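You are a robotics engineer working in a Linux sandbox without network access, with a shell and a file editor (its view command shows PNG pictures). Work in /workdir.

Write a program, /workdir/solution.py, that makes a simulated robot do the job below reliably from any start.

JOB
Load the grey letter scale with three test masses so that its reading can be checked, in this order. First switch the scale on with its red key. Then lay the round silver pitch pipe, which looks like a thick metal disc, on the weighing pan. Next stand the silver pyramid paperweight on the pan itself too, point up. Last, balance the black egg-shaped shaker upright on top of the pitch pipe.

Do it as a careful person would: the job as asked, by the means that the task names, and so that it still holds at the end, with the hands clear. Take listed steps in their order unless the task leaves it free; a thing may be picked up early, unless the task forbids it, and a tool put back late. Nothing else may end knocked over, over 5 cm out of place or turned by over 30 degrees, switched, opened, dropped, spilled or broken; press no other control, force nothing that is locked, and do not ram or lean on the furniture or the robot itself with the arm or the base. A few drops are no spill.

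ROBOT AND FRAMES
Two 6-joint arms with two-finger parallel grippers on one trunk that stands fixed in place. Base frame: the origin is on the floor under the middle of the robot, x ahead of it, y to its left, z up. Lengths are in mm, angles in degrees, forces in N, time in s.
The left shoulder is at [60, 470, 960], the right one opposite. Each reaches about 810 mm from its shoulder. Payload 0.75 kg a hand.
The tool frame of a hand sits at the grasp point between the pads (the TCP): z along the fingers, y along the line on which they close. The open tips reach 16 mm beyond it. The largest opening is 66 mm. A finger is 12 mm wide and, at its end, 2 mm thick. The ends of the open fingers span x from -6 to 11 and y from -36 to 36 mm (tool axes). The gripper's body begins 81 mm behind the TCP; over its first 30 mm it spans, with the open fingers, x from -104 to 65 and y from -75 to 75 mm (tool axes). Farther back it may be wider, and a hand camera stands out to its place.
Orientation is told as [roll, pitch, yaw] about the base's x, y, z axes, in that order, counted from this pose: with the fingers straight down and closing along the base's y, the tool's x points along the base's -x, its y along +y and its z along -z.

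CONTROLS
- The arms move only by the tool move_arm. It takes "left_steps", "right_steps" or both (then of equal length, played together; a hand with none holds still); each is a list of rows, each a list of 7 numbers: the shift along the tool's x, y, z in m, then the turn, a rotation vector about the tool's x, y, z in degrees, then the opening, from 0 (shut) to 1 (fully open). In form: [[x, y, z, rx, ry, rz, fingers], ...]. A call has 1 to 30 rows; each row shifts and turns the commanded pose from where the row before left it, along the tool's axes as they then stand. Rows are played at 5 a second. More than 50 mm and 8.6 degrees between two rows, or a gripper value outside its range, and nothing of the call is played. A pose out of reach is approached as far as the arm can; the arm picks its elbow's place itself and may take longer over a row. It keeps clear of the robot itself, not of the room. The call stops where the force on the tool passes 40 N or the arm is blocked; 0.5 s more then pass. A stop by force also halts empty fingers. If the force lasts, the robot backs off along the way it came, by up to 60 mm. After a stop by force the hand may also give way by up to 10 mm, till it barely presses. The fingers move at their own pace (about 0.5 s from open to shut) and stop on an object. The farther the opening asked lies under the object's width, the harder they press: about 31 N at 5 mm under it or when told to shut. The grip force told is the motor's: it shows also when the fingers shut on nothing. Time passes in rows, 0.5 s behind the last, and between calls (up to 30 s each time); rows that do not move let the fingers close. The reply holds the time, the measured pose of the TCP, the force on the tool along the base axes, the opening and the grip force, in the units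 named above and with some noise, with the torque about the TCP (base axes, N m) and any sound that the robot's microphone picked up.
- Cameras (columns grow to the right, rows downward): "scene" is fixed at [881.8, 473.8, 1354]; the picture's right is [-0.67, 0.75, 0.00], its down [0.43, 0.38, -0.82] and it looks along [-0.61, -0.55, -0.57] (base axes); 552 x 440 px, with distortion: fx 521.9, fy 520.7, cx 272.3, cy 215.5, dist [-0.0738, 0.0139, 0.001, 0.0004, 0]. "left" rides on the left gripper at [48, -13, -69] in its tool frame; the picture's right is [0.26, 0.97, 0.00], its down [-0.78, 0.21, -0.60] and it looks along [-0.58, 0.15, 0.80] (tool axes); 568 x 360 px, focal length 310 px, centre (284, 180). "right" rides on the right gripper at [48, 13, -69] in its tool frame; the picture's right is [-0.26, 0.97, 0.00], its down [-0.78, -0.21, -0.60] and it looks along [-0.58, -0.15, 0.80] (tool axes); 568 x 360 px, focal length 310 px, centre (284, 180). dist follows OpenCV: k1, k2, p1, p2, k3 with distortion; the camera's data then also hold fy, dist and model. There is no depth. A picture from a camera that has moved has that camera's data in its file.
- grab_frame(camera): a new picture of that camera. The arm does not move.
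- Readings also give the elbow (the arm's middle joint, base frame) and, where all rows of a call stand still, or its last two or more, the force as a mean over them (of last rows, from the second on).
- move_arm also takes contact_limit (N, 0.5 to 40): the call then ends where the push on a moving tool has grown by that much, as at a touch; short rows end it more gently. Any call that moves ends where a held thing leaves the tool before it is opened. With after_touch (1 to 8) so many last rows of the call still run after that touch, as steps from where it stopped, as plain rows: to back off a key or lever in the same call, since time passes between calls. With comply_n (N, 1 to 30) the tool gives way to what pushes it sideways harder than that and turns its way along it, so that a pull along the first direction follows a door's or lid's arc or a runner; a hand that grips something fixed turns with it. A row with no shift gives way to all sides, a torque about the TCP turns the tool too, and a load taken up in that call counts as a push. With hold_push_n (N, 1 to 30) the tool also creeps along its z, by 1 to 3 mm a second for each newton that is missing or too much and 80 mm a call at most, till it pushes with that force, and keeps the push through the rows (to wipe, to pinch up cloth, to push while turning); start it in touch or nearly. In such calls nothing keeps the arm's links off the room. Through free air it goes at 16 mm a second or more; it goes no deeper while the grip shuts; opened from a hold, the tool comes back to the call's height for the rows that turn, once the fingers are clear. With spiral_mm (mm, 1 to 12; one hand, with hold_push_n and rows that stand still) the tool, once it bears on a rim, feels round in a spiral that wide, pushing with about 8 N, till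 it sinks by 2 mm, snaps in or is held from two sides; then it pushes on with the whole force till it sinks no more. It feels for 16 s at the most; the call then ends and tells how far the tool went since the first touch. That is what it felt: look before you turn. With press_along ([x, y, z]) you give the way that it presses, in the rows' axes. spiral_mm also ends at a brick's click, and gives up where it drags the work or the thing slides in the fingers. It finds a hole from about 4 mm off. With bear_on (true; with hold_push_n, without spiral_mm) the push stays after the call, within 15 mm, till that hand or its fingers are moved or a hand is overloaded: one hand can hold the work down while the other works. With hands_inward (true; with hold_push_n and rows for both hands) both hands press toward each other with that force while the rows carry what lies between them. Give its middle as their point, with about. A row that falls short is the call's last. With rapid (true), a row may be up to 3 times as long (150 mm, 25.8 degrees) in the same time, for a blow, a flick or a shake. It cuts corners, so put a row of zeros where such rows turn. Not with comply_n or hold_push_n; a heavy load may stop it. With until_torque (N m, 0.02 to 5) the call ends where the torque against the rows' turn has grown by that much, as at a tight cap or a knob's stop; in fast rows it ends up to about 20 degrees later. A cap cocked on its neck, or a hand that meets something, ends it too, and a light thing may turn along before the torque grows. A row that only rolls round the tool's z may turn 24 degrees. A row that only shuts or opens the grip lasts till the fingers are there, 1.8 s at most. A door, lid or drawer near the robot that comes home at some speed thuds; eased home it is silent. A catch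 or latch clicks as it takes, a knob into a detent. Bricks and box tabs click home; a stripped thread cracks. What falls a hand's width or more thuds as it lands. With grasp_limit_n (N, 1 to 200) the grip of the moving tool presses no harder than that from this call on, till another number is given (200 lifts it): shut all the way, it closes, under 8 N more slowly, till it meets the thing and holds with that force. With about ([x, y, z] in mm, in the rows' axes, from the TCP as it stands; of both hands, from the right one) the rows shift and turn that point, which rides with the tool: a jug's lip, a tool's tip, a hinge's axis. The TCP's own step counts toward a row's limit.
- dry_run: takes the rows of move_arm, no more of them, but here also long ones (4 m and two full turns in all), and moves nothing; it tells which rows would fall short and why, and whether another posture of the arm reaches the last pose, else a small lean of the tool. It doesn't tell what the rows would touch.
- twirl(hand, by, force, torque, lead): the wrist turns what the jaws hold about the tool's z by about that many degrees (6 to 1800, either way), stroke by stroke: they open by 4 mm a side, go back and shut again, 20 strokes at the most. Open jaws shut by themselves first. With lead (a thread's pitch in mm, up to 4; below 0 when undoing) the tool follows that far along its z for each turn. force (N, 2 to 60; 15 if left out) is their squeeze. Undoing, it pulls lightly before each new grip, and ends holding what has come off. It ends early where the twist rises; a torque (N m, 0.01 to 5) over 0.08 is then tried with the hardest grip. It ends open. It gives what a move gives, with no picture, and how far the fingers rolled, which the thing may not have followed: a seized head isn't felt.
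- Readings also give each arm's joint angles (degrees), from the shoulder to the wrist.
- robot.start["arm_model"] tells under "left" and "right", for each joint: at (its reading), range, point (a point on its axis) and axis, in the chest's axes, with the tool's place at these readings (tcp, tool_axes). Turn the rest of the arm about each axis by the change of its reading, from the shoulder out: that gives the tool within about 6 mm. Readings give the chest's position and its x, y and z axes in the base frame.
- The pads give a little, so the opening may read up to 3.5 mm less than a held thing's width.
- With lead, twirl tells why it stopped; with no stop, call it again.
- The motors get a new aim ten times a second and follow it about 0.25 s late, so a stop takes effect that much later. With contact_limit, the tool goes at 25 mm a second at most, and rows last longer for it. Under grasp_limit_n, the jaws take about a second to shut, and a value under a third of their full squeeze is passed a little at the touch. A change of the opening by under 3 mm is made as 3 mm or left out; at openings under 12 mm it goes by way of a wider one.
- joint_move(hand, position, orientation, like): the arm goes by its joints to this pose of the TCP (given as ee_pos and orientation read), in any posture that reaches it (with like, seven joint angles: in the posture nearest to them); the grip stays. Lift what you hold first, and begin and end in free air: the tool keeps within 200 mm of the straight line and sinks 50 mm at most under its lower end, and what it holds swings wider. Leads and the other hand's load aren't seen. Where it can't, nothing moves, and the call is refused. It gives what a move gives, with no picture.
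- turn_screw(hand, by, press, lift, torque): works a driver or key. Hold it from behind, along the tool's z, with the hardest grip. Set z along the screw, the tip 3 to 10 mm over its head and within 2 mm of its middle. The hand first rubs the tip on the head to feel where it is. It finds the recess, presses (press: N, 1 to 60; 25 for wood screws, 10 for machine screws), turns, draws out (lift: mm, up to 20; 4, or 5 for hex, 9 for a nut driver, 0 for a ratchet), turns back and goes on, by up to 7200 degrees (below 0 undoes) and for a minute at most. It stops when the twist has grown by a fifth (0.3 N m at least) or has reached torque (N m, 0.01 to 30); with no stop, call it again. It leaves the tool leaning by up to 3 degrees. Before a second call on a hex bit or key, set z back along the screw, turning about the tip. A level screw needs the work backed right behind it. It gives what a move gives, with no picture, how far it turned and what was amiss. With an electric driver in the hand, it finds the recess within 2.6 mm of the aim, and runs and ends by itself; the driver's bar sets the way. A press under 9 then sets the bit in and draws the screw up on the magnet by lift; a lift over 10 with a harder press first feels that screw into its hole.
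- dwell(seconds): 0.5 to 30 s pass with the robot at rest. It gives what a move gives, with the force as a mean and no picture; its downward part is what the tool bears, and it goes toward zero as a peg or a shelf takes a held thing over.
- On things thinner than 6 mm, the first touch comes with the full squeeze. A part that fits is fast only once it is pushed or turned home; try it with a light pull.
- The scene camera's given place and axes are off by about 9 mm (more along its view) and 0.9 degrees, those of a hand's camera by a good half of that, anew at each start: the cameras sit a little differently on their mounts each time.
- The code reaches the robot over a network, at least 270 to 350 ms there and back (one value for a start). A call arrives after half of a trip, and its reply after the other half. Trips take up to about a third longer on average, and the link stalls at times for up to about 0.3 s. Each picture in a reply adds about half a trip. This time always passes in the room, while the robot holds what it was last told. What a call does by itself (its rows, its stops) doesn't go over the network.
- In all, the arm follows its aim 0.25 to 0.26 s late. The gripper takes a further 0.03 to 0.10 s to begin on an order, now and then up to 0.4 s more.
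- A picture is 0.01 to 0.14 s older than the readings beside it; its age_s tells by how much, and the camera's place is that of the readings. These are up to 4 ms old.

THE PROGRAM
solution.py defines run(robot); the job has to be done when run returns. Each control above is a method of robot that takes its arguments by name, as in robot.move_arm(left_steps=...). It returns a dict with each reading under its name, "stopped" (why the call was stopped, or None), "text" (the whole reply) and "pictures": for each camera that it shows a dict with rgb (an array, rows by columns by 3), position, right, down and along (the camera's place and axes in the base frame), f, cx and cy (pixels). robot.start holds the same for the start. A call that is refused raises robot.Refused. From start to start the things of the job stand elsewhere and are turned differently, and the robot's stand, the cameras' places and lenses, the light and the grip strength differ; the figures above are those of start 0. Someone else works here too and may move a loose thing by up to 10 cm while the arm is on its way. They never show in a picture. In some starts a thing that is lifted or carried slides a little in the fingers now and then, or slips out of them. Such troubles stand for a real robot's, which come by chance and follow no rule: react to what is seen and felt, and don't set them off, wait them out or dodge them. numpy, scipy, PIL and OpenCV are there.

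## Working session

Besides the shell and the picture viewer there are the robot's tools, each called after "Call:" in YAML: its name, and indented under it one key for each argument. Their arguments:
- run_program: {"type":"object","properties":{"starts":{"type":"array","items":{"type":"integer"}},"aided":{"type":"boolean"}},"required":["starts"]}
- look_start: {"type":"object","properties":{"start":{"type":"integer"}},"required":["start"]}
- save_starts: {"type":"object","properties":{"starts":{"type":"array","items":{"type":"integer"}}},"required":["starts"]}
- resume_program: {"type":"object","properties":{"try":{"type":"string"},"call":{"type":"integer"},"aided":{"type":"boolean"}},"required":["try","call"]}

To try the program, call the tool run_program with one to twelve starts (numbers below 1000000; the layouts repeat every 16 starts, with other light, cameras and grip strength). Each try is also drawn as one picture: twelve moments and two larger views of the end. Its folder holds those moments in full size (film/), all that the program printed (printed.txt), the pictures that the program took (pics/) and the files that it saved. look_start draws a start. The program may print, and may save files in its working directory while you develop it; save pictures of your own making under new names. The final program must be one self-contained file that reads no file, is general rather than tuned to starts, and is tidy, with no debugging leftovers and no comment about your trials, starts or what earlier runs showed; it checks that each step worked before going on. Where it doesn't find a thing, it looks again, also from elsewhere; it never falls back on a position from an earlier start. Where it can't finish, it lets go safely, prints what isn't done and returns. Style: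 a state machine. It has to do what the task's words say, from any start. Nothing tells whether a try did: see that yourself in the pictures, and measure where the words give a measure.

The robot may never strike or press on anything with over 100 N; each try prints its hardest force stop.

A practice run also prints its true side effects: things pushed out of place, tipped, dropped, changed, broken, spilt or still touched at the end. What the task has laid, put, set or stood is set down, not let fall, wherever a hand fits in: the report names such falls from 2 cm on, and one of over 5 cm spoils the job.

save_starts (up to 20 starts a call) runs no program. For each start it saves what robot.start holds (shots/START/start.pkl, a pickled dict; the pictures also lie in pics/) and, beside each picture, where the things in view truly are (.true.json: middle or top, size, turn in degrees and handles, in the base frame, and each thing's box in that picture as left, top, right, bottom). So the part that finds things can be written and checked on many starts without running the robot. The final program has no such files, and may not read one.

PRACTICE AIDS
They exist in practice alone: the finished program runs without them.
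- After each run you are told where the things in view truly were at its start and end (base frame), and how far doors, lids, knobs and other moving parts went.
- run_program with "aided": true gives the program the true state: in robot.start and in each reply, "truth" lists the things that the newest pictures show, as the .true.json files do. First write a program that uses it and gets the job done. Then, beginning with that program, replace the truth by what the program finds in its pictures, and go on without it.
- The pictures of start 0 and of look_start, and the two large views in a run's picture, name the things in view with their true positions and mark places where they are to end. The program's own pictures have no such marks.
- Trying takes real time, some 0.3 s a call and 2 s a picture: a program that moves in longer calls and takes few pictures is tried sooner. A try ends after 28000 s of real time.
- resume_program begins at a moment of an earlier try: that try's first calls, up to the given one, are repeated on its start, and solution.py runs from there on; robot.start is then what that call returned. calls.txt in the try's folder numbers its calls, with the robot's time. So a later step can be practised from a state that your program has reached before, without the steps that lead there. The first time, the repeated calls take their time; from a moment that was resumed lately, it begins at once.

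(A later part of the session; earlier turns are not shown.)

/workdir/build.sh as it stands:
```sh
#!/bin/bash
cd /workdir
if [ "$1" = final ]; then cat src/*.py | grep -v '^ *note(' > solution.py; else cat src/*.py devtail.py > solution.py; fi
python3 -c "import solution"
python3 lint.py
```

View /workdir/runs/024_start2/film.png

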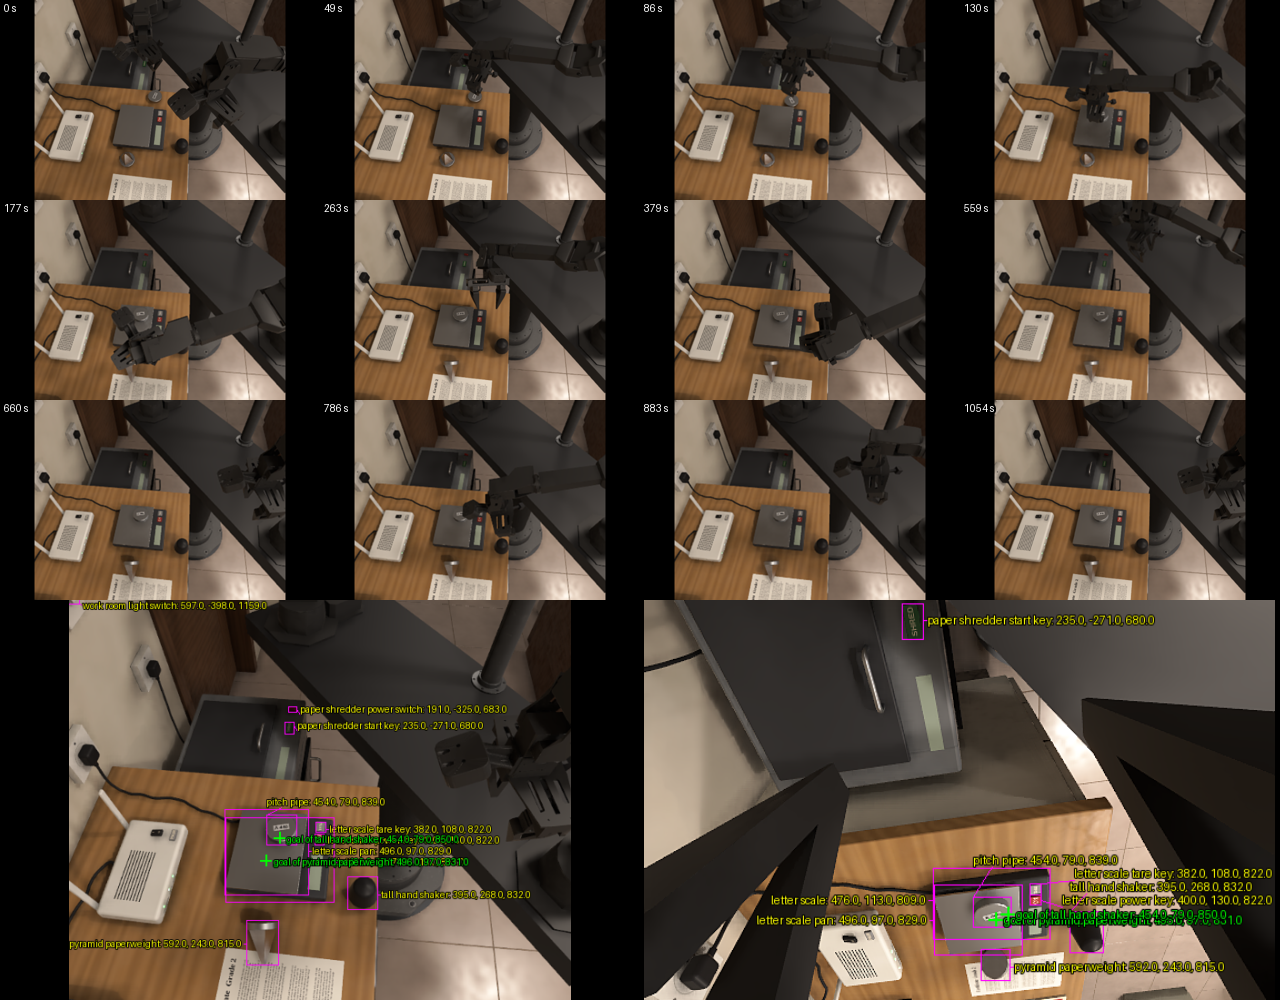

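```bash
cd /workdir && export OMP_NUM_THREADS=1 && ./build.sh && cat devtail.py && grep -c injected solution.py
```

```text
name trouble 1222
name trouble 1221
unused set()
long [] lines 1635


# ======== development recorder (not part of the final program)
import pickle as _pk, traceback as _tb, builtins as _bi
_LOG=[]; _VIEWS=[]; _NOTES=[]; _JOB=[None]; _TRUTH={}
np.set_printoptions(linewidth=200,suppress=True,precision=1)
def note(*a):
    _NOTES.append('[%d] '%len(_LOG)+' '.join('%.2f'%x if isinstance(x,(float,np.floating)) else str(x) for x in a))
def print(*a): note('PRINT',*a); _bi.print(*a)
class _Rec:
    def __init__(s,r): s._r=r; s.start=r.start; s.Refused=r.Refused; _LOG.append(('start',{},r.start,None)); s._t(r.start)
    def _t(s,r):
        for t in r.get('truth') or []: _TRUTH[t['name']]=t
    def __getattr__(s,n):
        def f(**k):
            r=getattr(s._r,n)(**k); s._t(r); j=_JOB[0]
            _LOG.append((n,k,r,None if j is None or j.arm.command is None else dict(cmd=j.arm.command,sag=j.arm.sag.copy(),fr=j.arm.friction.copy(),drift=j.arm.drift.copy(),off=j.arm.offsets.copy(),held=j.held,mass=j.mass and j.mass.name)))
            extra=[l for l in r['text'].split('\n') if not l.startswith(('left','right','time','chest','taken','stops so','stopped in'))]
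            if extra and n!='dry_run': note('TEXT',extra)
            return r
        return f
_vi=View.__init__
def _init(s,picture,pose):
    _vi(s,picture,pose); j=_JOB[0]
    if picture['rgb'].dtype==np.uint8:
        import sys
        fr=sys._getframe(1); names=[]
        while fr and len(names)<5: names.append(fr.f_code.co_name); fr=fr.f_back
        _VIEWS.append((s.__dict__,picture,len(_LOG),dict(_TRUTH),{k.name:v.copy() for k,v in (j.world.places if j.world else {}).items()},names,j.mass and j.mass.name))
View.__init__=_init
def _del(s): s.image=s._softened=None; s.free=s.free>0
View.__del__=_del
def run(robot):
    j=_JOB[0]=Job(_Rec(robot))
    try: j.run()
    except Exception: print(_tb.format_exc()[-700:])
    finally:
        _pk.dump(dict(log=_LOG,views=[dict(pic=p,pose=v['pose'],free=v['free']>0,call=c,truth=t,places=pl,by=by,mass=m) for v,p,c,t,pl,by,m in _VIEWS],scale=j.world and j.world.scale,side=j.arm and j.arm.side,mount=j.arm and j.arm.mount),open('log.pkl','wb'))
        open('notes.txt','w').write('\n'.join(_NOTES)+'\n')
0
```

Call:
run_program:
  starts: [44,45,46,47,48,49,50,51,52,53,54,55]

```text
start 44: the program ran to its end; ended at 304 s after 163 calls; force stops 0; side effects: none; picture: runs/025_start44/film.png
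truly, at the start (base frame, mm): letter scale power key middle [390.0, -244.0, 815.0], slid to -0.0 (shut 0.0, open 3.0); pitch pipe middle [290.0, -212.0, 799.0], turned 1.0 degrees; letter scale weighing pan top [414.0, -342.0, 824.0], turned 174.0 degrees; pyramid paperweight middle [546.0, -441.0, 827.0], turned -157.0 degrees; tall hand shaker middle [558.0, -172.0, 825.0], turned -173.0 degrees; letter scale pan middle [414.0, -342.0, 822.0], slid to -0.0 (shut -1.0, open 6.0); letter scale tare key middle [362.0, -241.0, 815.0], slid to -0.0 (shut 0.0, open 3.0); letter scale middle [417.0, -317.0, 802.0], turned 174.0 degrees; internet router pairing key middle [383.0, -532.0, 825.0], slid to -0.0 (shut 0.0, open 3.0); internet router power switch middle [379.0, -565.0, 828.0], turned to 24.0 degrees (shut 0.0, open 24.0); letter scale cord middle [283.0, -580.0, 807.0]; internet router right aerial middle [356.0, -637.0, 873.0], turned to 0.0 degrees (shut 0.0, open 80.0); internet router middle [448.0, -582.0, 807.0], turned 174.0 degrees; letter scale plug middle [252.0, -706.0, 921.0], turned 174.0 degrees; internet router left aerial middle [525.0, -656.0, 873.0], turned to 0.0 degrees (shut 0.0, open 80.0)
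truly, at the end (base frame, mm): letter scale power key middle [390.0, -244.0, 815.0], slid to -0.0 (shut 0.0, open 3.0); pitch pipe middle [375.0, -316.0, 831.0], turned 37.0 degrees; letter scale weighing pan top [414.0, -342.0, 823.0], turned 174.0 degrees; pyramid paperweight middle [453.0, -367.0, 859.0], turned -157.0 degrees; tall hand shaker middle [376.0, -314.0, 873.0], turned -171.0 degrees; letter scale pan middle [414.0, -342.0, 821.0], slid to 0.8 (shut -1.0, open 6.0); letter scale tare key middle [363.0, -241.0, 815.0], slid to -0.0 (shut 0.0, open 3.0); letter scale middle [417.0, -317.0, 802.0], turned 174.0 degrees; internet router pairing key middle [383.0, -532.0, 825.0], slid to -0.0 (shut 0.0, open 3.0); internet router power switch middle [379.0, -565.0, 828.0], turned to 24.0 degrees (shut 0.0, open 24.0); letter scale cord middle [283.0, -580.0, 807.0]; internet router right aerial middle [356.0, -637.0, 873.0], turned to 0.0 degrees (shut 0.0, open 80.0); letter scale plug middle [252.0, -706.0, 921.0], turned 174.0 degrees; internet router middle [448.0, -582.0, 807.0], turned 174.0 degrees
truly, parts that move: letter scale power key slides from 0 (shut) to 3 (open) mm: -0 at the start, -0 to 2.1 on the way, -0 at the end; letter scale pan slides from -1 (shut) to 6 (open) mm: -0 at the start, -0 to 3.2 on the way, 0.8 at the end; letter scale tare key slides from 0 (shut) to 3 (open) mm: -0 at the start, -0 to -0 on the way, -0 at the end; internet router pairing key slides from 0 (shut) to 3 (open) mm: -0 at the start, -0 to -0 on the way, -0 at the end; internet router power switch turns from 0 (shut) to 24 (open) degrees: 24 at the start, 24 to 24 on the way, 24 at the end; internet router right aerial turns from 0 (shut) to 80 (open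) degrees: 0 at the start, 0 to 0 on the way, 0 at the end; internet router left aerial turns from 0 (shut) to 80 (open) degrees: 0 at the start, 0 to 0 on the way, 0 at the end; counter right top drawer slides from 0 (shut) to 360 (open) mm: 0 at the start, 0 to 0 on the way, 0 at the end
Setback: the load slipped
The scale is on and loaded.

start 45: the program ran to its end; ended at 219 s after 138 calls; force stops 0; side effects: none; picture: runs/025_start45/film.png
truly, at the start (base frame, mm): letter scale power key middle [468.0, 72.0, 815.0], slid to -0.0 (shut 0.0, open 3.0); pitch pipe middle [455.0, -61.0, 799.0], turned -135.0 degrees; letter scale weighing pan top [561.0, 30.0, 824.0], turned -134.0 degrees; pyramid paperweight middle [608.0, 193.0, 827.0], turned 41.0 degrees; tall hand shaker middle [460.0, 189.0, 825.0], turned -156.0 degrees; letter scale tare key middle [449.0, 52.0, 815.0], slid to -0.0 (shut 0.0, open 3.0); letter scale pan middle [561.0, 30.0, 822.0], slid to -0.0 (shut -1.0, open 6.0); letter scale middle [543.0, 48.0, 802.0], turned -134.0 degrees; internet router pairing key middle [691.0, -111.0, 825.0], slid to -0.0 (shut 0.0, open 3.0); paper shredder start key middle [267.0, -312.0, 673.0], slid to -0.0 (shut 0.0, open 3.0); letter scale cord middle [667.0, -220.0, 807.0]; internet router power switch middle [715.0, -135.0, 828.0], turned to 24.0 degrees (shut 0.0, open 24.0); paper shredder feed lid middle [419.0, -377.0, 677.0], turned to -0.0 degrees (shut 0.0, open 95.0); paper shredder power switch middle [218.0, -362.0, 676.0], turned to -0.0 degrees (shut 0.0, open 24.0); internet router right aerial middle [757.0, -197.0, 873.0], turned to 0.0 degrees (shut 0.0, open 80.0); certificate middle [703.0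, 254.0, 791.0], its own corners [[681.0, 381.0, 791.0], [577.0, 276.0, 791.0], [726.0, 128.0, 792.0], [830.0, 233.0, 791.0]], 100% lying open
truly, at the end (base frame, mm): letter scale power key middle [468.0, 72.0, 815.0], slid to -0.0 (shut 0.0, open 3.0); pitch pipe middle [514.0, 17.0, 831.0], turned -154.0 degrees; letter scale weighing pan top [561.0, 30.0, 823.0], turned -134.0 degrees; pyramid paperweight middle [573.0, 77.0, 859.0], turned 52.0 degrees; tall hand shaker middle [514.0, 16.0, 873.0], turned -166.0 degrees; letter scale tare key middle [449.0, 52.0, 815.0], slid to -0.0 (shut 0.0, open 3.0); paper shredder start key middle [267.0, -312.0, 673.0], slid to -0.0 (shut 0.0, open 3.0); paper shredder power switch middle [218.0, -362.0, 676.0], turned to -0.0 degrees (shut 0.0, open 24.0)
truly, parts that move: letter scale power key slides from 0 (shut) to 3 (open) mm: -0 at the start, -0 to 2 on the way, -0 at the end; letter scale tare key slides from 0 (shut) to 3 (open) mm: -0 at the start, -0 to -0 on the way, -0 at the end; letter scale pan slides from -1 (shut) to 6 (open) mm: -0 at the start, -0 to 2.1 on the way, 0.8 at the end; internet router pairing key slides from 0 (shut) to 3 (open) mm: -0 at the start, -0 to -0 on the way, -0 at the end; paper shredder start key slides from 0 (shut) to 3 (open) mm: -0 at the start, -0 to -0 on the way, -0 at the end; internet router power switch turns from 0 (shut) to 24 (open) degrees: 24 at the start, 24 to 24 on the way, 24 at the end; paper shredder feed lid turns from 0 (shut) to 95 (open) degrees: -0 at the start, -0 to -0 on the way, -0 at the end; paper shredder power switch turns from 0 (shut) to 24 (open) degrees: -0 at the start, -0 to -0 on the way, -0 at the end
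The scale is on and loaded.

start 46: the program ran to its end; ended at 232 s after 144 calls; force stops 0; side effects: none; picture: runs/025_start46/film.png
truly, at the start (base frame, mm): letter scale power key middle [432.0, 141.0, 832.0], slid to -0.0 (shut 0.0, open 3.0); pitch pipe middle [337.0, 57.0, 816.0], turned 158.0 degrees; letter scale weighing pan top [526.0, 103.0, 841.0], turned -132.0 degrees; pyramid paperweight middle [630.0, 189.0, 844.0], turned -136.0 degrees; tall hand shaker middle [496.0, 325.0, 842.0], turned -110.0 degrees; letter scale tare key middle [413.0, 120.0, 832.0], slid to -0.0 (shut 0.0, open 3.0); certificate middle [659.0, 333.0, 808.0], its own corners [[631.0, 459.0, 808.0], [531.0, 350.0, 808.0], [686.0, 208.0, 809.0], [786.0, 317.0, 808.0]], 100% lying open; letter scale middle [507.0, 120.0, 819.0], turned -132.0 degrees; letter scale pan middle [526.0, 103.0, 839.0], slid to -0.0 (shut -1.0, open 6.0); outgoing letter middle [750.0, 494.0, 811.0], turned 140.0 degrees; paper shredder start key middle [247.0, -251.0, 690.0], slid to -0.0 (shut 0.0, open 3.0); internet router pairing key middle [662.0, -33.0, 842.0], slid to -0.0 (shut 0.0, open 3.0); letter scale cord middle [642.0, -142.0, 824.0]
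truly, at the end (base frame, mm): letter scale power key middle [432.0, 141.0, 832.0], slid to -0.0 (shut 0.0, open 3.0); pitch pipe middle [481.0, 86.0, 848.0], turned 168.0 degrees; letter scale weighing pan top [526.0, 103.0, 840.0], turned -132.0 degrees; pyramid paperweight middle [551.0, 136.0, 876.0], turned -125.0 degrees; tall hand shaker middle [481.0, 85.0, 890.0], turned -130.0 degrees; letter scale tare key middle [413.0, 120.0, 832.0], slid to -0.0 (shut 0.0, open 3.0); paper shredder power switch middle [199.0, -303.0, 693.0], turned to -0.0 degrees (shut 0.0, open 24.0); paper shredder start key middle [247.0, -251.0, 690.0], slid to -0.0 (shut 0.0, open 3.0)
truly, parts that move: letter scale power key slides from 0 (shut) to 3 (open) mm: -0 at the start, -0 to 1.9 on the way, -0 at the end; letter scale tare key slides from 0 (shut) to 3 (open) mm: -0 at the start, -0 to -0 on the way, -0 at the end; letter scale pan slides from -1 (shut) to 6 (open) mm: -0 at the start, -0 to 2.3 on the way, 0.8 at the end; paper shredder start key slides from 0 (shut) to 3 (open) mm: -0 at the start, -0 to -0 on the way, -0 at the end; internet router pairing key slides from 0 (shut) to 3 (open) mm: -0 at the start, -0 to -0 on the way, -0 at the end; paper shredder power switch turns from 0 (shut) to 24 (open) degrees: -0 at the start, -0 to -0 on the way, -0 at the end; internet router power switch turns from 0 (shut) to 24 (open) degrees: 24 at the start, 24 to 24 on the way, 24 at the end; internet router right aerial turns from 0 (shut) to 80 (open) degrees: 0 at the start, 0 to 0 on the way, 0 at the end
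The scale is on and loaded.

start 47: the program ran to its end; ended at 282 s after 169 calls; force stops 0; side effects: none; picture: runs/025_start47/film.png
truly, at the start (base frame, mm): letter scale power key middle [470.0, 93.0, 826.0], slid to -0.0 (shut 0.0, open 3.0); pitch pipe middle [402.0, -19.0, 810.0], turned 145.0 degrees; letter scale weighing pan top [564.0, 55.0, 835.0], turned -132.0 degrees; pyramid paperweight middle [687.0, 136.0, 838.0], turned 32.0 degrees; tall hand shaker middle [460.0, 208.0, 836.0], turned 59.0 degrees; letter scale tare key middle [451.0, 73.0, 826.0], slid to -0.0 (shut 0.0, open 3.0); letter scale pan middle [564.0, 55.0, 833.0], slid to -0.0 (shut -1.0, open 6.0); letter scale middle [546.0, 72.0, 813.0], turned -132.0 degrees; paper shredder start key middle [282.0, -297.0, 684.0], slid to -0.0 (shut 0.0, open 3.0); paper shredder power switch middle [235.0, -348.0, 687.0], turned to -0.0 degrees (shut 0.0, open 24.0); letter scale cord middle [678.0, -191.0, 819.0]; paper shredder feed lid middle [436.0, -357.0, 689.0], turned to -0.0 degrees (shut 0.0, open 95.0); internet router pairing key middle [699.0, -82.0, 836.0], slid to -0.0 (shut 0.0, open 3.0); internet router power switch middle [723.0, -105.0, 839.0], turned to 24.0 degrees (shut 0.0, open 24.0); internet router right aerial middle [768.0, -166.0, 884.0], turned to 0.0 degrees (shut 0.0, open 80.0)
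truly, at the end (base frame, mm): letter scale power key middle [469.0, 92.0, 826.0], slid to -0.0 (shut 0.0, open 3.0); pitch pipe middle [521.0, 36.0, 843.0], turned 149.0 degrees; letter scale weighing pan top [563.0, 52.0, 835.0], turned -133.0 degrees; pyramid paperweight middle [574.0, 103.0, 871.0], turned 7.0 degrees; tall hand shaker middle [521.0, 37.0, 885.0], turned 49.0 degrees; letter scale tare key middle [450.0, 71.0, 826.0], slid to -0.0 (shut 0.0, open 3.0); paper shredder power switch middle [235.0, -348.0, 687.0], turned to -0.0 degrees (shut 0.0, open 24.0); paper shredder start key middle [282.0, -297.0, 684.0], slid to -0.0 (shut 0.0, open 3.0)
truly, parts that move: letter scale power key slides from 0 (shut) to 3 (open) mm: -0 at the start, -0 to 1.9 on the way, -0 at the end; letter scale tare key slides from 0 (shut) to 3 (open) mm: -0 at the start, -0 to -0 on the way, -0 at the end; letter scale pan slides from -1 (shut) to 6 (open) mm: -0 at the start, -0 to 1.7 on the way, 0.8 at the end; paper shredder start key slides from 0 (shut) to 3 (open) mm: -0 at the start, -0 to -0 on the way, -0 at the end; paper shredder power switch turns from 0 (shut) to 24 (open) degrees: -0 at the start, -0 to -0 on the way, -0 at the end; paper shredder feed lid turns from 0 (shut) to 95 (open) degrees: -0 at the start, -0 to -0 on the way, -0 at the end; internet router pairing key slides from 0 (shut) to 3 (open) mm: -0 at the start, -0 to -0 on the way, -0 at the end; internet router power switch turns from 0 (shut) to 24 (open) degrees: 24 at the start, 24 to 24 on the way, 24 at the end
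Setback: the load slipped
Setback: the paperweight is not where it was
The scale is on and loaded.

start 48: the program ran to its end; ended at 226 s after 140 calls; force stops 0; side effects: none; picture: runs/025_start48/film.png
truly, at the start (base frame, mm): letter scale power key middle [452.0, 77.0, 824.0], slid to -0.0 (shut 0.0, open 3.0); pitch pipe middle [378.0, -20.0, 808.0], turned 40.0 degrees; letter scale weighing pan top [542.0, 30.0, 833.0], turned -138.0 degrees; pyramid paperweight middle [653.0, 121.0, 836.0], turned -161.0 degrees; tall hand shaker middle [509.0, 249.0, 834.0], turned -66.0 degrees; letter scale tare key middle [431.0, 58.0, 824.0], slid to -0.0 (shut 0.0, open 3.0); letter scale pan middle [542.0, 30.0, 831.0], slid to -0.0 (shut -1.0, open 6.0); letter scale middle [525.0, 49.0, 811.0], turned -138.0 degrees; internet router pairing key middle [663.0, -119.0, 834.0], slid to -0.0 (shut 0.0, open 3.0); letter scale cord middle [632.0, -226.0, 816.0]; internet router power switch middle [685.0, -144.0, 837.0], turned to 24.0 degrees (shut 0.0, open 24.0); paper shredder start key middle [227.0, -293.0, 682.0], slid to -0.0 (shut 0.0, open 3.0); internet router right aerial middle [724.0, -209.0, 882.0], turned to 0.0 degrees (shut 0.0, open 80.0); letter scale plug middle [707.0, -333.0, 930.0], turned -138.0 degrees; paper shredder feed lid middle [375.0, -368.0, 686.0], turned to -0.0 degrees (shut 0.0, open 95.0)
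truly, at the end (base frame, mm): letter scale power key middle [452.0, 77.0, 824.0], slid to -0.0 (shut 0.0, open 3.0); pitch pipe middle [498.0, 17.0, 840.0], turned 51.0 degrees; letter scale weighing pan top [542.0, 30.0, 832.0], turned -138.0 degrees; pyramid paperweight middle [557.0, 75.0, 868.0], turned -162.0 degrees; tall hand shaker middle [500.0, 14.0, 882.0], turned -86.0 degrees; work room light switch middle [566.0, -475.0, 1160.0], turned to 24.0 degrees (shut 0.0, open 24.0); letter scale tare key middle [431.0, 58.0, 824.0], slid to -0.0 (shut 0.0, open 3.0); paper shredder start key middle [227.0, -293.0, 682.0], slid to -0.0 (shut 0.0, open 3.0); paper shredder power switch middle [175.0, -340.0, 685.0], turned to -0.0 degrees (shut 0.0, open 24.0)
truly, parts that move: letter scale power key slides from 0 (shut) to 3 (open) mm: -0 at the start, -0 to 2.8 on the way, -0 at the end; letter scale tare key slides from 0 (shut) to 3 (open) mm: -0 at the start, -0 to -0 on the way, -0 at the end; letter scale pan slides from -1 (shut) to 6 (open) mm: -0 at the start, -0 to 3.1 on the way, 0.8 at the end; internet router pairing key slides from 0 (shut) to 3 (open) mm: -0 at the start, -0 to -0 on the way, -0 at the end; internet router power switch turns from 0 (shut) to 24 (open) degrees: 24 at the start, 24 to 24 on the way, 24 at the end; paper shredder start key slides from 0 (shut) to 3 (open) mm: -0 at the start, -0 to -0 on the way, -0 at the end; internet router right aerial turns from 0 (shut) to 80 (open) degrees: 0 at the start, 0 to 0 on the way, 0 at the end; paper shredder feed lid turns from 0 (shut) to 95 (open) degrees: -0 at the start, -0 to -0 on the way, -0 at the end
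The scale is on and loaded.

start 49: the program ran to its end; ended at 292 s after 183 calls; force stops 0; side effects: none; picture: runs/025_start49/film.png
truly, at the start (base frame, mm): letter scale power key middle [391.0, 128.0, 819.0], slid to -0.0 (shut 0.0, open 3.0); pitch pipe middle [375.0, -19.0, 803.0], turned 35.0 degrees; letter scale weighing pan top [482.0, 86.0, 828.0], turned -135.0 degrees; pyramid paperweight middle [666.0, 148.0, 831.0], turned -142.0 degrees; tall hand shaker middle [432.0, 300.0, 829.0], turned -85.0 degrees; letter scale tare key middle [371.0, 108.0, 819.0], slid to -0.0 (shut 0.0, open 3.0); letter scale pan middle [482.0, 86.0, 826.0], slid to -0.0 (shut -1.0, open 6.0); letter scale middle [465.0, 103.0, 806.0], turned -135.0 degrees; letter scale cord middle [586.0, -166.0, 811.0]; internet router pairing key middle [611.0, -57.0, 829.0], slid to -0.0 (shut 0.0, open 3.0); internet router power switch middle [635.0, -81.0, 832.0], turned to 24.0 degrees (shut 0.0, open 24.0); internet router right aerial middle [676.0, -144.0, 877.0], turned to 0.0 degrees (shut 0.0, open 80.0); letter scale plug middle [666.0, -268.0, 925.0], turned -135.0 degrees; paper shredder feed lid middle [336.0, -320.0, 681.0], turned to -0.0 degrees (shut 0.0, open 95.0); paper shredder start key middle [185.0, -253.0, 677.0], slid to -0.0 (shut 0.0, open 3.0); certificate middle [628.0, 308.0, 795.0], its own corners [[607.0, 435.0, 795.0], [501.0, 331.0, 795.0], [648.0, 182.0, 796.0], [754.0, 285.0, 795.0]], 100% lying open
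truly, at the end (base frame, mm): letter scale power key middle [390.0, 128.0, 819.0], slid to -0.0 (shut 0.0, open 3.0); pitch pipe middle [438.0, 71.0, 835.0], turned 75.0 degrees; letter scale weighing pan top [482.0, 86.0, 827.0], turned -135.0 degrees; pyramid paperweight middle [512.0, 118.0, 863.0], turned 147.0 degrees; tall hand shaker middle [440.0, 72.0, 877.0], turned -105.0 degrees; letter scale tare key middle [371.0, 108.0, 819.0], slid to -0.0 (shut 0.0, open 3.0); paper shredder plug middle [425.0, -508.0, 855.0], turned -135.0 degrees; letter scale middle [465.0, 103.0, 806.0], turned -135.0 degrees; letter scale pan middle [482.0, 86.0, 825.0], slid to 0.8 (shut -1.0, open 6.0); paper shredder start key middle [185.0, -253.0, 677.0], slid to -0.0 (shut 0.0, open 3.0); paper shredder power switch middle [135.0, -303.0, 680.0], turned to -0.0 degrees (shut 0.0, open 24.0)
truly, parts that move: letter scale power key slides from 0 (shut) to 3 (open) mm: -0 at the start, -0 to 3 on the way, -0 at the end; letter scale tare key slides from 0 (shut) to 3 (open) mm: -0 at the start, -0 to -0 on the way, -0 at the end; letter scale pan slides from -1 (shut) to 6 (open) mm: -0 at the start, -0 to 2.9 on the way, 0.8 at the end; internet router pairing key slides from 0 (shut) to 3 (open) mm: -0 at the start, -0 to -0 on the way, -0 at the end; internet router power switch turns from 0 (shut) to 24 (open) degrees: 24 at the start, 24 to 24 on the way, 24 at the end; internet router right aerial turns from 0 (shut) to 80 (open) degrees: 0 at the start, 0 to 0 on the way, 0 at the end; paper shredder feed lid turns from 0 (shut) to 95 (open) degrees: -0 at the start, -0 to -0 on the way, -0 at the end; paper shredder start key slides from 0 (shut) to 3 (open)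 mm: -0 at the start, -0 to -0 on the way, -0 at the end
Setback: the pitch pipe is not to be seen where it was
Setback: the load slipped
The scale is on and loaded.

start 50: the program ran to its end; ended at 233 s after 147 calls; force stops 0; side effects: none; picture: runs/025_start50/film.png
truly, at the start (base frame, mm): letter scale power key middle [400.0, 130.0, 815.0], slid to -0.0 (shut 0.0, open 3.0); pitch pipe middle [350.0, 20.0, 799.0], turned 36.0 degrees; letter scale weighing pan top [496.0, 97.0, 824.0], turned -129.0 degrees; pyramid paperweight middle [584.0, 194.0, 827.0], turned -48.0 degrees; tall hand shaker middle [395.0, 268.0, 826.0], turned 170.0 degrees; letter scale tare key middle [382.0, 108.0, 815.0], slid to -0.0 (shut 0.0, open 3.0); letter scale pan middle [496.0, 97.0, 822.0], slid to -0.0 (shut -1.0, open 6.0); letter scale middle [476.0, 113.0, 802.0], turned -129.0 degrees; internet router pairing key middle [638.0, -32.0, 825.0], slid to -0.0 (shut 0.0, open 3.0); letter scale cord middle [625.0, -142.0, 808.0]; paper shredder start key middle [235.0, -271.0, 673.0], slid to -0.0 (shut 0.0, open 3.0); internet router power switch middle [664.0, -53.0, 828.0], turned to 24.0 degrees (shut 0.0, open 24.0)
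truly, at the end (base frame, mm): letter scale power key middle [400.0, 130.0, 815.0], slid to -0.0 (shut 0.0, open 3.0); pitch pipe middle [452.0, 79.0, 832.0], turned 65.0 degrees; letter scale weighing pan top [496.0, 97.0, 824.0], turned -129.0 degrees; pyramid paperweight middle [503.0, 146.0, 860.0], turned -68.0 degrees; tall hand shaker middle [453.0, 78.0, 874.0], turned 160.0 degrees; letter scale tare key middle [382.0, 108.0, 815.0], slid to -0.0 (shut 0.0, open 3.0); paper shredder power switch middle [191.0, -325.0, 676.0], turned to -0.0 degrees (shut 0.0, open 24.0); paper shredder start key middle [235.0, -271.0, 673.0], slid to -0.0 (shut 0.0, open 3.0); letter scale middle [476.0, 113.0, 802.0], turned -129.0 degrees; letter scale pan middle [496.0, 97.0, 822.0], slid to 0.8 (shut -1.0, open 6.0); work room light switch middle [597.0, -398.0, 1152.0], turned to 24.0 degrees (shut 0.0, open 24.0)
truly, parts that move: letter scale power key slides from 0 (shut) to 3 (open) mm: -0 at the start, -0 to 3 on the way, -0 at the end; letter scale tare key slides from 0 (shut) to 3 (open) mm: -0 at the start, -0 to -0 on the way, -0 at the end; letter scale pan slides from -1 (shut) to 6 (open) mm: -0 at the start, -0 to 3.6 on the way, 0.8 at the end; internet router pairing key slides from 0 (shut) to 3 (open) mm: -0 at the start, -0 to -0 on the way, -0 at the end; paper shredder start key slides from 0 (shut) to 3 (open) mm: -0 at the start, -0 to -0 on the way, -0 at the end; internet router power switch turns from 0 (shut) to 24 (open) degrees: 24 at the start, 24 to 24 on the way, 24 at the end; paper shredder power switch turns from 0 (shut) to 24 (open) degrees: -0 at the start, -0 to -0 on the way, -0 at the end; work room light switch turns from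 0 (shut) to 24 (open) degrees: 24 at the start, 24 to 24 on the way, 24 at the end
The scale is on and loaded.

start 51: the program ran to its end; ended at 257 s after 161 calls; force stops 0; side effects: none; picture: runs/025_start51/film.png
truly, at the start (base frame, mm): letter scale power key middle [398.0, -362.0, 821.0], slid to -0.0 (shut 0.0, open 3.0); pitch pipe middle [291.0, -332.0, 805.0], turned -2.0 degrees; letter scale weighing pan top [430.0, -458.0, 830.0], turned 178.0 degrees; pyramid paperweight middle [577.0, -567.0, 833.0], turned 87.0 degrees; tall hand shaker middle [691.0, -276.0, 831.0], turned -2.0 degrees; letter scale tare key middle [370.0, -362.0, 821.0], slid to -0.0 (shut 0.0, open 3.0); letter scale pan middle [430.0, -458.0, 828.0], slid to -0.0 (shut -1.0, open 6.0); letter scale middle [431.0, -433.0, 808.0], turned 178.0 degrees; internet router pairing key middle [415.0, -650.0, 831.0], slid to -0.0 (shut 0.0, open 3.0); internet router power switch middle [414.0, -683.0, 834.0], turned to 24.0 degrees (shut 0.0, open 24.0); letter scale cord middle [319.0, -706.0, 814.0]; internet router right aerial middle [397.0, -757.0, 879.0], turned to 0.0 degrees (shut 0.0, open 80.0); internet router middle [483.0, -695.0, 813.0], turned 178.0 degrees
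truly, at the end (base frame, mm): letter scale power key middle [398.0, -363.0, 821.0], slid to -0.0 (shut 0.0, open 3.0); pitch pipe middle [391.0, -435.0, 837.0], turned -44.0 degrees; letter scale weighing pan top [431.0, -459.0, 829.0], turned 178.0 degrees; pyramid paperweight middle [472.0, -481.0, 865.0], turned 97.0 degrees; tall hand shaker middle [396.0, -436.0, 879.0], turned 8.0 degrees; letter scale tare key middle [370.0, -362.0, 821.0], slid to -0.0 (shut 0.0, open 3.0); letter scale pan middle [431.0, -459.0, 827.0], slid to 0.8 (shut -1.0, open 6.0); letter scale middle [431.0, -434.0, 808.0], turned 178.0 degrees; internet router pairing key middle [415.0, -650.0, 831.0], slid to -0.0 (shut 0.0, open 3.0); internet router power switch middle [414.0, -683.0, 834.0], turned to 24.0 degrees (shut 0.0, open 24.0); letter scale cord middle [319.0, -706.0, 814.0]
truly, parts that move: letter scale power key slides from 0 (shut) to 3 (open) mm: -0 at the start, -0 to 2 on the way, -0 at the end; letter scale tare key slides from 0 (shut) to 3 (open) mm: -0 at the start, -0 to -0 on the way, -0 at the end; letter scale pan slides from -1 (shut) to 6 (open) mm: -0 at the start, -0 to 3.4 on the way, 0.8 at the end; internet router pairing key slides from 0 (shut) to 3 (open) mm: -0 at the start, -0 to -0 on the way, -0 at the end; internet router power switch turns from 0 (shut) to 24 (open) degrees: 24 at the start, 24 to 24 on the way, 24 at the end; internet router right aerial turns from 0 (shut) to 80 (open) degrees: 0 at the start, 0 to 0 on the way, 0 at the end; internet router left aerial turns from 0 (shut) to 80 (open) degrees: 0 at the start, 0 to 0 on the way, 0 at the end; counter right top drawer slides from 0 (shut) to 360 (open) mm: 0 at the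 start, 0 to 0 on the way, 0 at the end
Setback: the pitch pipe is not where it was
The scale is on and loaded.

start 52: the program ran to its end; ended at 231 s after 146 calls; force stops 0; side effects: none; picture: runs/025_start52/film.png
truly, at the start (base frame, mm): letter scale power key middle [442.0, -247.0, 819.0], slid to -0.0 (shut 0.0, open 3.0); pitch pipe middle [357.0, -167.0, 803.0], turned 0.0 degrees; letter scale weighing pan top [472.0, -343.0, 828.0], turned 177.0 degrees; pyramid paperweight middle [619.0, -416.0, 831.0], turned -97.0 degrees; tall hand shaker middle [617.0, -289.0, 829.0], turned 44.0 degrees; letter scale pan middle [472.0, -343.0, 826.0], slid to -0.0 (shut -1.0, open 6.0); letter scale tare key middle [414.0, -245.0, 819.0], slid to -0.0 (shut 0.0, open 3.0); letter scale middle [473.0, -318.0, 806.0], turned 177.0 degrees; internet router pairing key middle [451.0, -535.0, 829.0], slid to -0.0 (shut 0.0, open 3.0); letter scale cord middle [354.0, -588.0, 812.0]; internet router power switch middle [450.0, -568.0, 832.0], turned to 24.0 degrees (shut 0.0, open 24.0); internet router right aerial middle [431.0, -641.0, 877.0], turned to 0.0 degrees (shut 0.0, open 80.0); letter scale plug middle [332.0, -717.0, 925.0], turned 177.0 degrees; internet router middle [519.0, -581.0, 811.0], turned 177.0 degrees; work room light switch middle [131.0, -717.0, 1156.0], turned to 24.0 degrees (shut 0.0, open 24.0); internet router left aerial middle [600.0, -650.0, 877.0], turned to 0.0 degrees (shut 0.0, open 80.0)
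truly, at the end (base frame, mm): letter scale power key middle [442.0, -247.0, 819.0], slid to -0.0 (shut 0.0, open 3.0); pitch pipe middle [430.0, -320.0, 835.0], turned -31.0 degrees; letter scale weighing pan top [472.0, -343.0, 827.0], turned 177.0 degrees; pyramid paperweight middle [511.0, -367.0, 863.0], turned -96.0 degrees; tall hand shaker middle [431.0, -321.0, 877.0], turned 44.0 degrees; letter scale pan middle [472.0, -343.0, 825.0], slid to 0.8 (shut -1.0, open 6.0); letter scale tare key middle [414.0, -245.0, 819.0], slid to -0.0 (shut 0.0, open 3.0); internet router pairing key middle [451.0, -535.0, 829.0], slid to -0.0 (shut 0.0, open 3.0); letter scale middle [473.0, -319.0, 806.0], turned 177.0 degrees; work room light switch middle [131.0, -717.0, 1156.0], turned to 24.0 degrees (shut 0.0, open 24.0); letter scale cord middle [354.0, -588.0, 812.0]; internet router power switch middle [450.0, -568.0, 832.0], turned to 24.0 degrees (shut 0.0, open 24.0); letter scale plug middle [332.0, -717.0, 925.0], turned 177.0 degrees; internet router right aerial middle [431.0, -641.0, 877.0], turned to 0.0 degrees (shut 0.0, open 80.0); internet router middle [519.0, -581.0, 811.0], turned 177.0 degrees
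truly, parts that move: letter scale power key slides from 0 (shut) to 3 (open) mm: -0 at the start, -0 to 3 on the way, -0 at the end; letter scale pan slides from -1 (shut) to 6 (open) mm: -0 at the start, -0 to 2.7 on the way, 0.8 at the end; letter scale tare key slides from 0 (shut) to 3 (open) mm: -0 at the start, -0 to -0 on the way, -0 at the end; internet router pairing key slides from 0 (shut) to 3 (open) mm: -0 at the start, -0 to -0 on the way, -0 at the end; internet router power switch turns from 0 (shut) to 24 (open) degrees: 24 at the start, 24 to 24 on the way, 24 at the end; internet router right aerial turns from 0 (shut) to 80 (open) degrees: 0 at the start, 0 to 0 on the way, 0 at the end; work room light switch turns from 0 (shut) to 24 (open) degrees: 24 at the start, 24 to 24 on the way, 24 at the end; internet router left aerial turns from 0 (shut) to 80 (open) degrees: 0 at the start, 0 to 0 on the way, 0 at the end
The scale is on and loaded.

start 53: the program ran to its end; ended at 237 s after 144 calls; force stops 0; side effects: none; picture: runs/025_start53/film.png
truly, at the start (base frame, mm): letter scale power key middle [399.0, 153.0, 815.0], slid to -0.0 (shut 0.0, open 3.0); pitch pipe middle [318.0, 87.0, 799.0], turned 60.0 degrees; letter scale weighing pan top [493.0, 113.0, 824.0], turned -133.0 degrees; pyramid paperweight middle [547.0, 245.0, 827.0], turned -125.0 degrees; tall hand shaker middle [472.0, 322.0, 825.0], turned -134.0 degrees; letter scale tare key middle [380.0, 132.0, 815.0], slid to -0.0 (shut 0.0, open 3.0); letter scale pan middle [493.0, 113.0, 822.0], slid to -0.0 (shut -1.0, open 6.0); letter scale middle [474.0, 130.0, 802.0], turned -133.0 degrees; internet router pairing key middle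 [625.0, -26.0, 825.0], slid to -0.0 (shut 0.0, open 3.0); certificate middle [631.0, 339.0, 791.0], its own corners [[607.0, 466.0, 791.0], [504.0, 359.0, 791.0], [656.0, 213.0, 792.0], [758.0, 320.0, 791.0]], 100% lying open; letter scale cord middle [603.0, -135.0, 807.0]; internet router power switch middle [649.0, -49.0, 828.0], turned to 24.0 degrees (shut 0.0, open 24.0); paper shredder start key middle [205.0, -235.0, 673.0], slid to -0.0 (shut 0.0, open 3.0); paper shredder feed lid middle [358.0, -297.0, 677.0], turned to -0.0 degrees (shut 0.0, open 95.0); internet router right aerial middle [693.0, -111.0, 873.0], turned to 0.0 degrees (shut 0.0, open 80.0); paper shredder power switch middle [157.0, -286.0, 676.0], turned to -0.0 degrees (shut 0.0, open 24.0)
truly, at the end (base frame, mm): letter scale power key middle [400.0, 153.0, 815.0], slid to -0.0 (shut 0.0, open 3.0); pitch pipe middle [448.0, 95.0, 831.0], turned 110.0 degrees; letter scale weighing pan top [493.0, 113.0, 823.0], turned -133.0 degrees; pyramid paperweight middle [504.0, 156.0, 859.0], turned -168.0 degrees; tall hand shaker middle [447.0, 94.0, 873.0], turned -155.0 degrees; letter scale tare key middle [380.0, 132.0, 815.0], slid to -0.0 (shut 0.0, open 3.0); paper shredder power switch middle [157.0, -286.0, 676.0], turned to -0.0 degrees (shut 0.0, open 24.0); letter scale middle [475.0, 130.0, 802.0], turned -133.0 degrees; paper shredder start key middle [205.0, -235.0, 673.0], slid to -0.0 (shut 0.0, open 3.0); letter scale pan middle [493.0, 113.0, 821.0], slid to 0.8 (shut -1.0, open 6.0); paper shredder plug middle [453.0, -483.0, 851.0], turned -133.0 degrees
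truly, parts that move: letter scale power key slides from 0 (shut) to 3 (open) mm: -0 at the start, -0 to 2.9 on the way, -0 at the end; letter scale tare key slides from 0 (shut) to 3 (open) mm: -0 at the start, -0 to -0 on the way, -0 at the end; letter scale pan slides from -1 (shut) to 6 (open) mm: -0 at the start, -0 to 3.7 on the way, 0.8 at the end; internet router pairing key slides from 0 (shut) to 3 (open) mm: -0 at the start, -0 to -0 on the way, -0 at the end; internet router power switch turns from 0 (shut) to 24 (open) degrees: 24 at the start, 24 to 24 on the way, 24 at the end; paper shredder start key slides from 0 (shut) to 3 (open) mm: -0 at the start, -0 to -0 on the way, -0 at the end; paper shredder feed lid turns from 0 (shut) to 95 (open) degrees: -0 at the start, -0 to -0 on the way, -0 at the end; internet router right aerial turns from 0 (shut) to 80 (open) degrees: 0 at the start, 0 to 0 on the way, 0 at the end
The scale is on and loaded.

start 54: the program ran to its end; ended at 233 s after 151 calls; force stops 0; side effects: none; picture: runs/025_start54/film.png
truly, at the start (base frame, mm): letter scale power key middle [470.0, 47.0, 815.0], slid to -0.0 (shut 0.0, open 3.0); pitch pipe middle [318.0, 20.0, 799.0], turned -138.0 degrees; letter scale weighing pan top [560.0, 1.0, 824.0], turned -137.0 degrees; pyramid paperweight middle [655.0, 94.0, 827.0], turned -133.0 degrees; tall hand shaker middle [492.0, 180.0, 825.0], turned -106.0 degrees; letter scale tare key middle [450.0, 28.0, 815.0], slid to -0.0 (shut 0.0, open 3.0); letter scale middle [543.0, 19.0, 802.0], turned -137.0 degrees; letter scale pan middle [560.0, 1.0, 822.0], slid to -0.0 (shut -1.0, open 6.0); certificate middle [713.0, 219.0, 791.0],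 its own corners [[696.0, 346.0, 791.0], [587.0, 246.0, 791.0], [729.0, 92.0, 792.0], [838.0, 192.0, 791.0]], 100% lying open
truly, at the end (base frame, mm): letter scale power key middle [470.0, 47.0, 815.0], slid to -0.0 (shut 0.0, open 3.0); pitch pipe middle [517.0, -14.0, 831.0], turned -143.0 degrees; letter scale weighing pan top [560.0, 1.0, 823.0], turned -137.0 degrees; pyramid paperweight middle [575.0, 45.0, 859.0], turned -143.0 degrees; tall hand shaker middle [520.0, -16.0, 873.0], turned -96.0 degrees
truly, parts that move: letter scale power key slides from 0 (shut) to 3 (open) mm: -0 at the start, -0 to 3 on the way, -0 at the end; letter scale tare key slides from 0 (shut) to 3 (open) mm: -0 at the start, -0 to -0 on the way, -0 at the end; letter scale pan slides from -1 (shut) to 6 (open) mm: -0 at the start, -0 to 1.7 on the way, 0.8 at the end; internet router pairing key slides from 0 (shut) to 3 (open) mm: -0 at the start, -0 to -0 on the way, -0 at the end; internet router power switch turns from 0 (shut) to 24 (open) degrees: 24 at the start, 24 to 24 on the way, 24 at the end; counter right top drawer slides from 0 (shut) to 360 (open) mm: 0 at the start, 0 to 0 on the way, 0 at the end; internet router right aerial turns from 0 (shut) to 80 (open) degrees: 0 at the start, 0 to 0 on the way, 0 at the end; internet router left aerial turns from 0 (shut) to 80 (open) degrees: 0 at the start, 0 to 0 on the way, 0 at the end
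The scale is on and loaded.

start 55: the program ran to its end; ended at 616 s after 318 calls; force stops 0; side effects: none; picture: runs/025_start55/film.png
truly, at the start (base frame, mm): letter scale power key middle [383.0, -213.0, 830.0], slid to -0.0 (shut 0.0, open 3.0); pitch pipe middle [278.0, -223.0, 814.0], turned -19.0 degrees; letter scale weighing pan top [416.0, -308.0, 839.0], turned 179.0 degrees; pyramid paperweight middle [558.0, -408.0, 842.0], turned -56.0 degrees; tall hand shaker middle [549.0, -138.0, 840.0], turned 89.0 degrees; internet router pairing key middle [401.0, -500.0, 840.0], slid to -0.0 (shut 0.0, open 3.0); letter scale pan middle [416.0, -308.0, 837.0], slid to -0.0 (shut -1.0, open 6.0); internet router power switch middle [400.0, -533.0, 843.0], turned to 24.0 degrees (shut 0.0, open 24.0); internet router right aerial middle [383.0, -607.0, 888.0], turned to 0.0 degrees (shut 0.0, open 80.0); letter scale cord middle [305.0, -557.0, 823.0]; letter scale plug middle [286.0, -685.0, 936.0], turned 179.0 degrees; letter scale middle [416.0, -283.0, 817.0], turned 179.0 degrees; letter scale tare key middle [355.0, -212.0, 830.0], slid to -0.0 (shut 0.0, open 3.0); internet router middle [470.0, -545.0, 822.0], turned 179.0 degrees; work room light switch middle [86.0, -691.0, 1167.0], turned to 24.0 degrees (shut 0.0, open 24.0); internet router left aerial middle [553.0, -611.0, 888.0], turned to 0.0 degrees (shut 0.0, open 80.0)
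truly, at the end (base frame, mm): letter scale power key middle [383.0, -212.0, 830.0], slid to -0.0 (shut 0.0, open 3.0); pitch pipe middle [374.0, -285.0, 846.0], turned -5.0 degrees; letter scale weighing pan top [416.0, -308.0, 838.0], turned 179.0 degrees; pyramid paperweight middle [456.0, -331.0, 874.0], turned -56.0 degrees; tall hand shaker middle [376.0, -266.0, 888.0], turned 89.0 degrees; letter scale pan middle [416.0, -308.0, 836.0], slid to 0.8 (shut -1.0, open 6.0); internet router pairing key middle [401.0, -500.0, 840.0], slid to -0.0 (shut 0.0, open 3.0); internet router power switch middle [400.0, -533.0, 843.0], turned to 24.0 degrees (shut 0.0, open 24.0); internet router right aerial middle [383.0, -607.0, 888.0], turned to 0.0 degrees (shut 0.0, open 80.0); letter scale middle [416.0, -283.0, 817.0], turned 179.0 degrees; letter scale tare key middle [355.0, -212.0, 830.0], slid to -0.0 (shut 0.0, open 3.0); letter scale cord middle [305.0, -556.0, 823.0]; letter scale plug middle [286.0, -685.0, 936.0], turned 179.0 degrees; internet router middle [470.0, -545.0, 822.0], turned 179.0 degrees; work room light switch middle [86.0, -691.0, 1167.0], turned to 24.0 degrees (shut 0.0, open 24.0); internet router left aerial middle [553.0, -611.0, 888.0], turned to 0.0 degrees (shut 0.0, open 80.0)
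truly, parts that move: letter scale power key slides from 0 (shut) to 3 (open) mm: -0 at the start, -0 to 2.5 on the way, -0 at the end; internet router pairing key slides from 0 (shut) to 3 (open) mm: -0 at the start, -0 to -0 on the way, -0 at the end; letter scale pan slides from -1 (shut) to 6 (open) mm: -0 at the start, -0 to 3 on the way, 0.8 at the end; internet router power switch turns from 0 (shut) to 24 (open) degrees: 24 at the start, 24 to 24 on the way, 24 at the end; internet router right aerial turns from 0 (shut) to 80 (open) degrees: 0 at the start, 0 to 0 on the way, 0 at the end; letter scale tare key slides from 0 (shut) to 3 (open) mm: -0 at the start, -0 to -0 on the way, -0 at the end; work room light switch turns from 0 (shut) to 24 (open) degrees: 24 at the start, 24 to 24 on the way, 24 at the end; internet router left aerial turns from 0 (shut) to 80 (open) degrees: 0 at the start, 0 to 0 on the way, 0 at the end
Setback: the pitch pipe is not where it was
Setback: the shaker does not stand in its place
Setback: the pitch pipe is not to be seen where it was
Setback: the hand cannot look there
Setback: the pitch pipe is not to be seen where it was
Setback: the pitch pipe is not to be seen where it was
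Setback: the hand cannot look there
Setback: the hand cannot look there
Setback: the hand cannot look there
Setback: the pitch pipe is not to be seen where it was
Setback: the hand cannot look there
Setback: the hand cannot look there
Setback: the pitch pipe is not to be seen where it was
Setback: the hand cannot look there
Setback: the hand cannot look there
Setback: the hand cannot look there
Setback: the hand cannot look there
Setback: the hand cannot look there
Setback: the hand cannot look there
Setback: the hand cannot look there
Setback: the pitch pipe is not to be seen where it was
Setback: the hand cannot look there
Setback: the hand cannot look there
Setback: the hand cannot look there
Not done: the pitch pipe is not on the pan; the shaker is not on the pitch pipe; the last look has not confirmed the load
```

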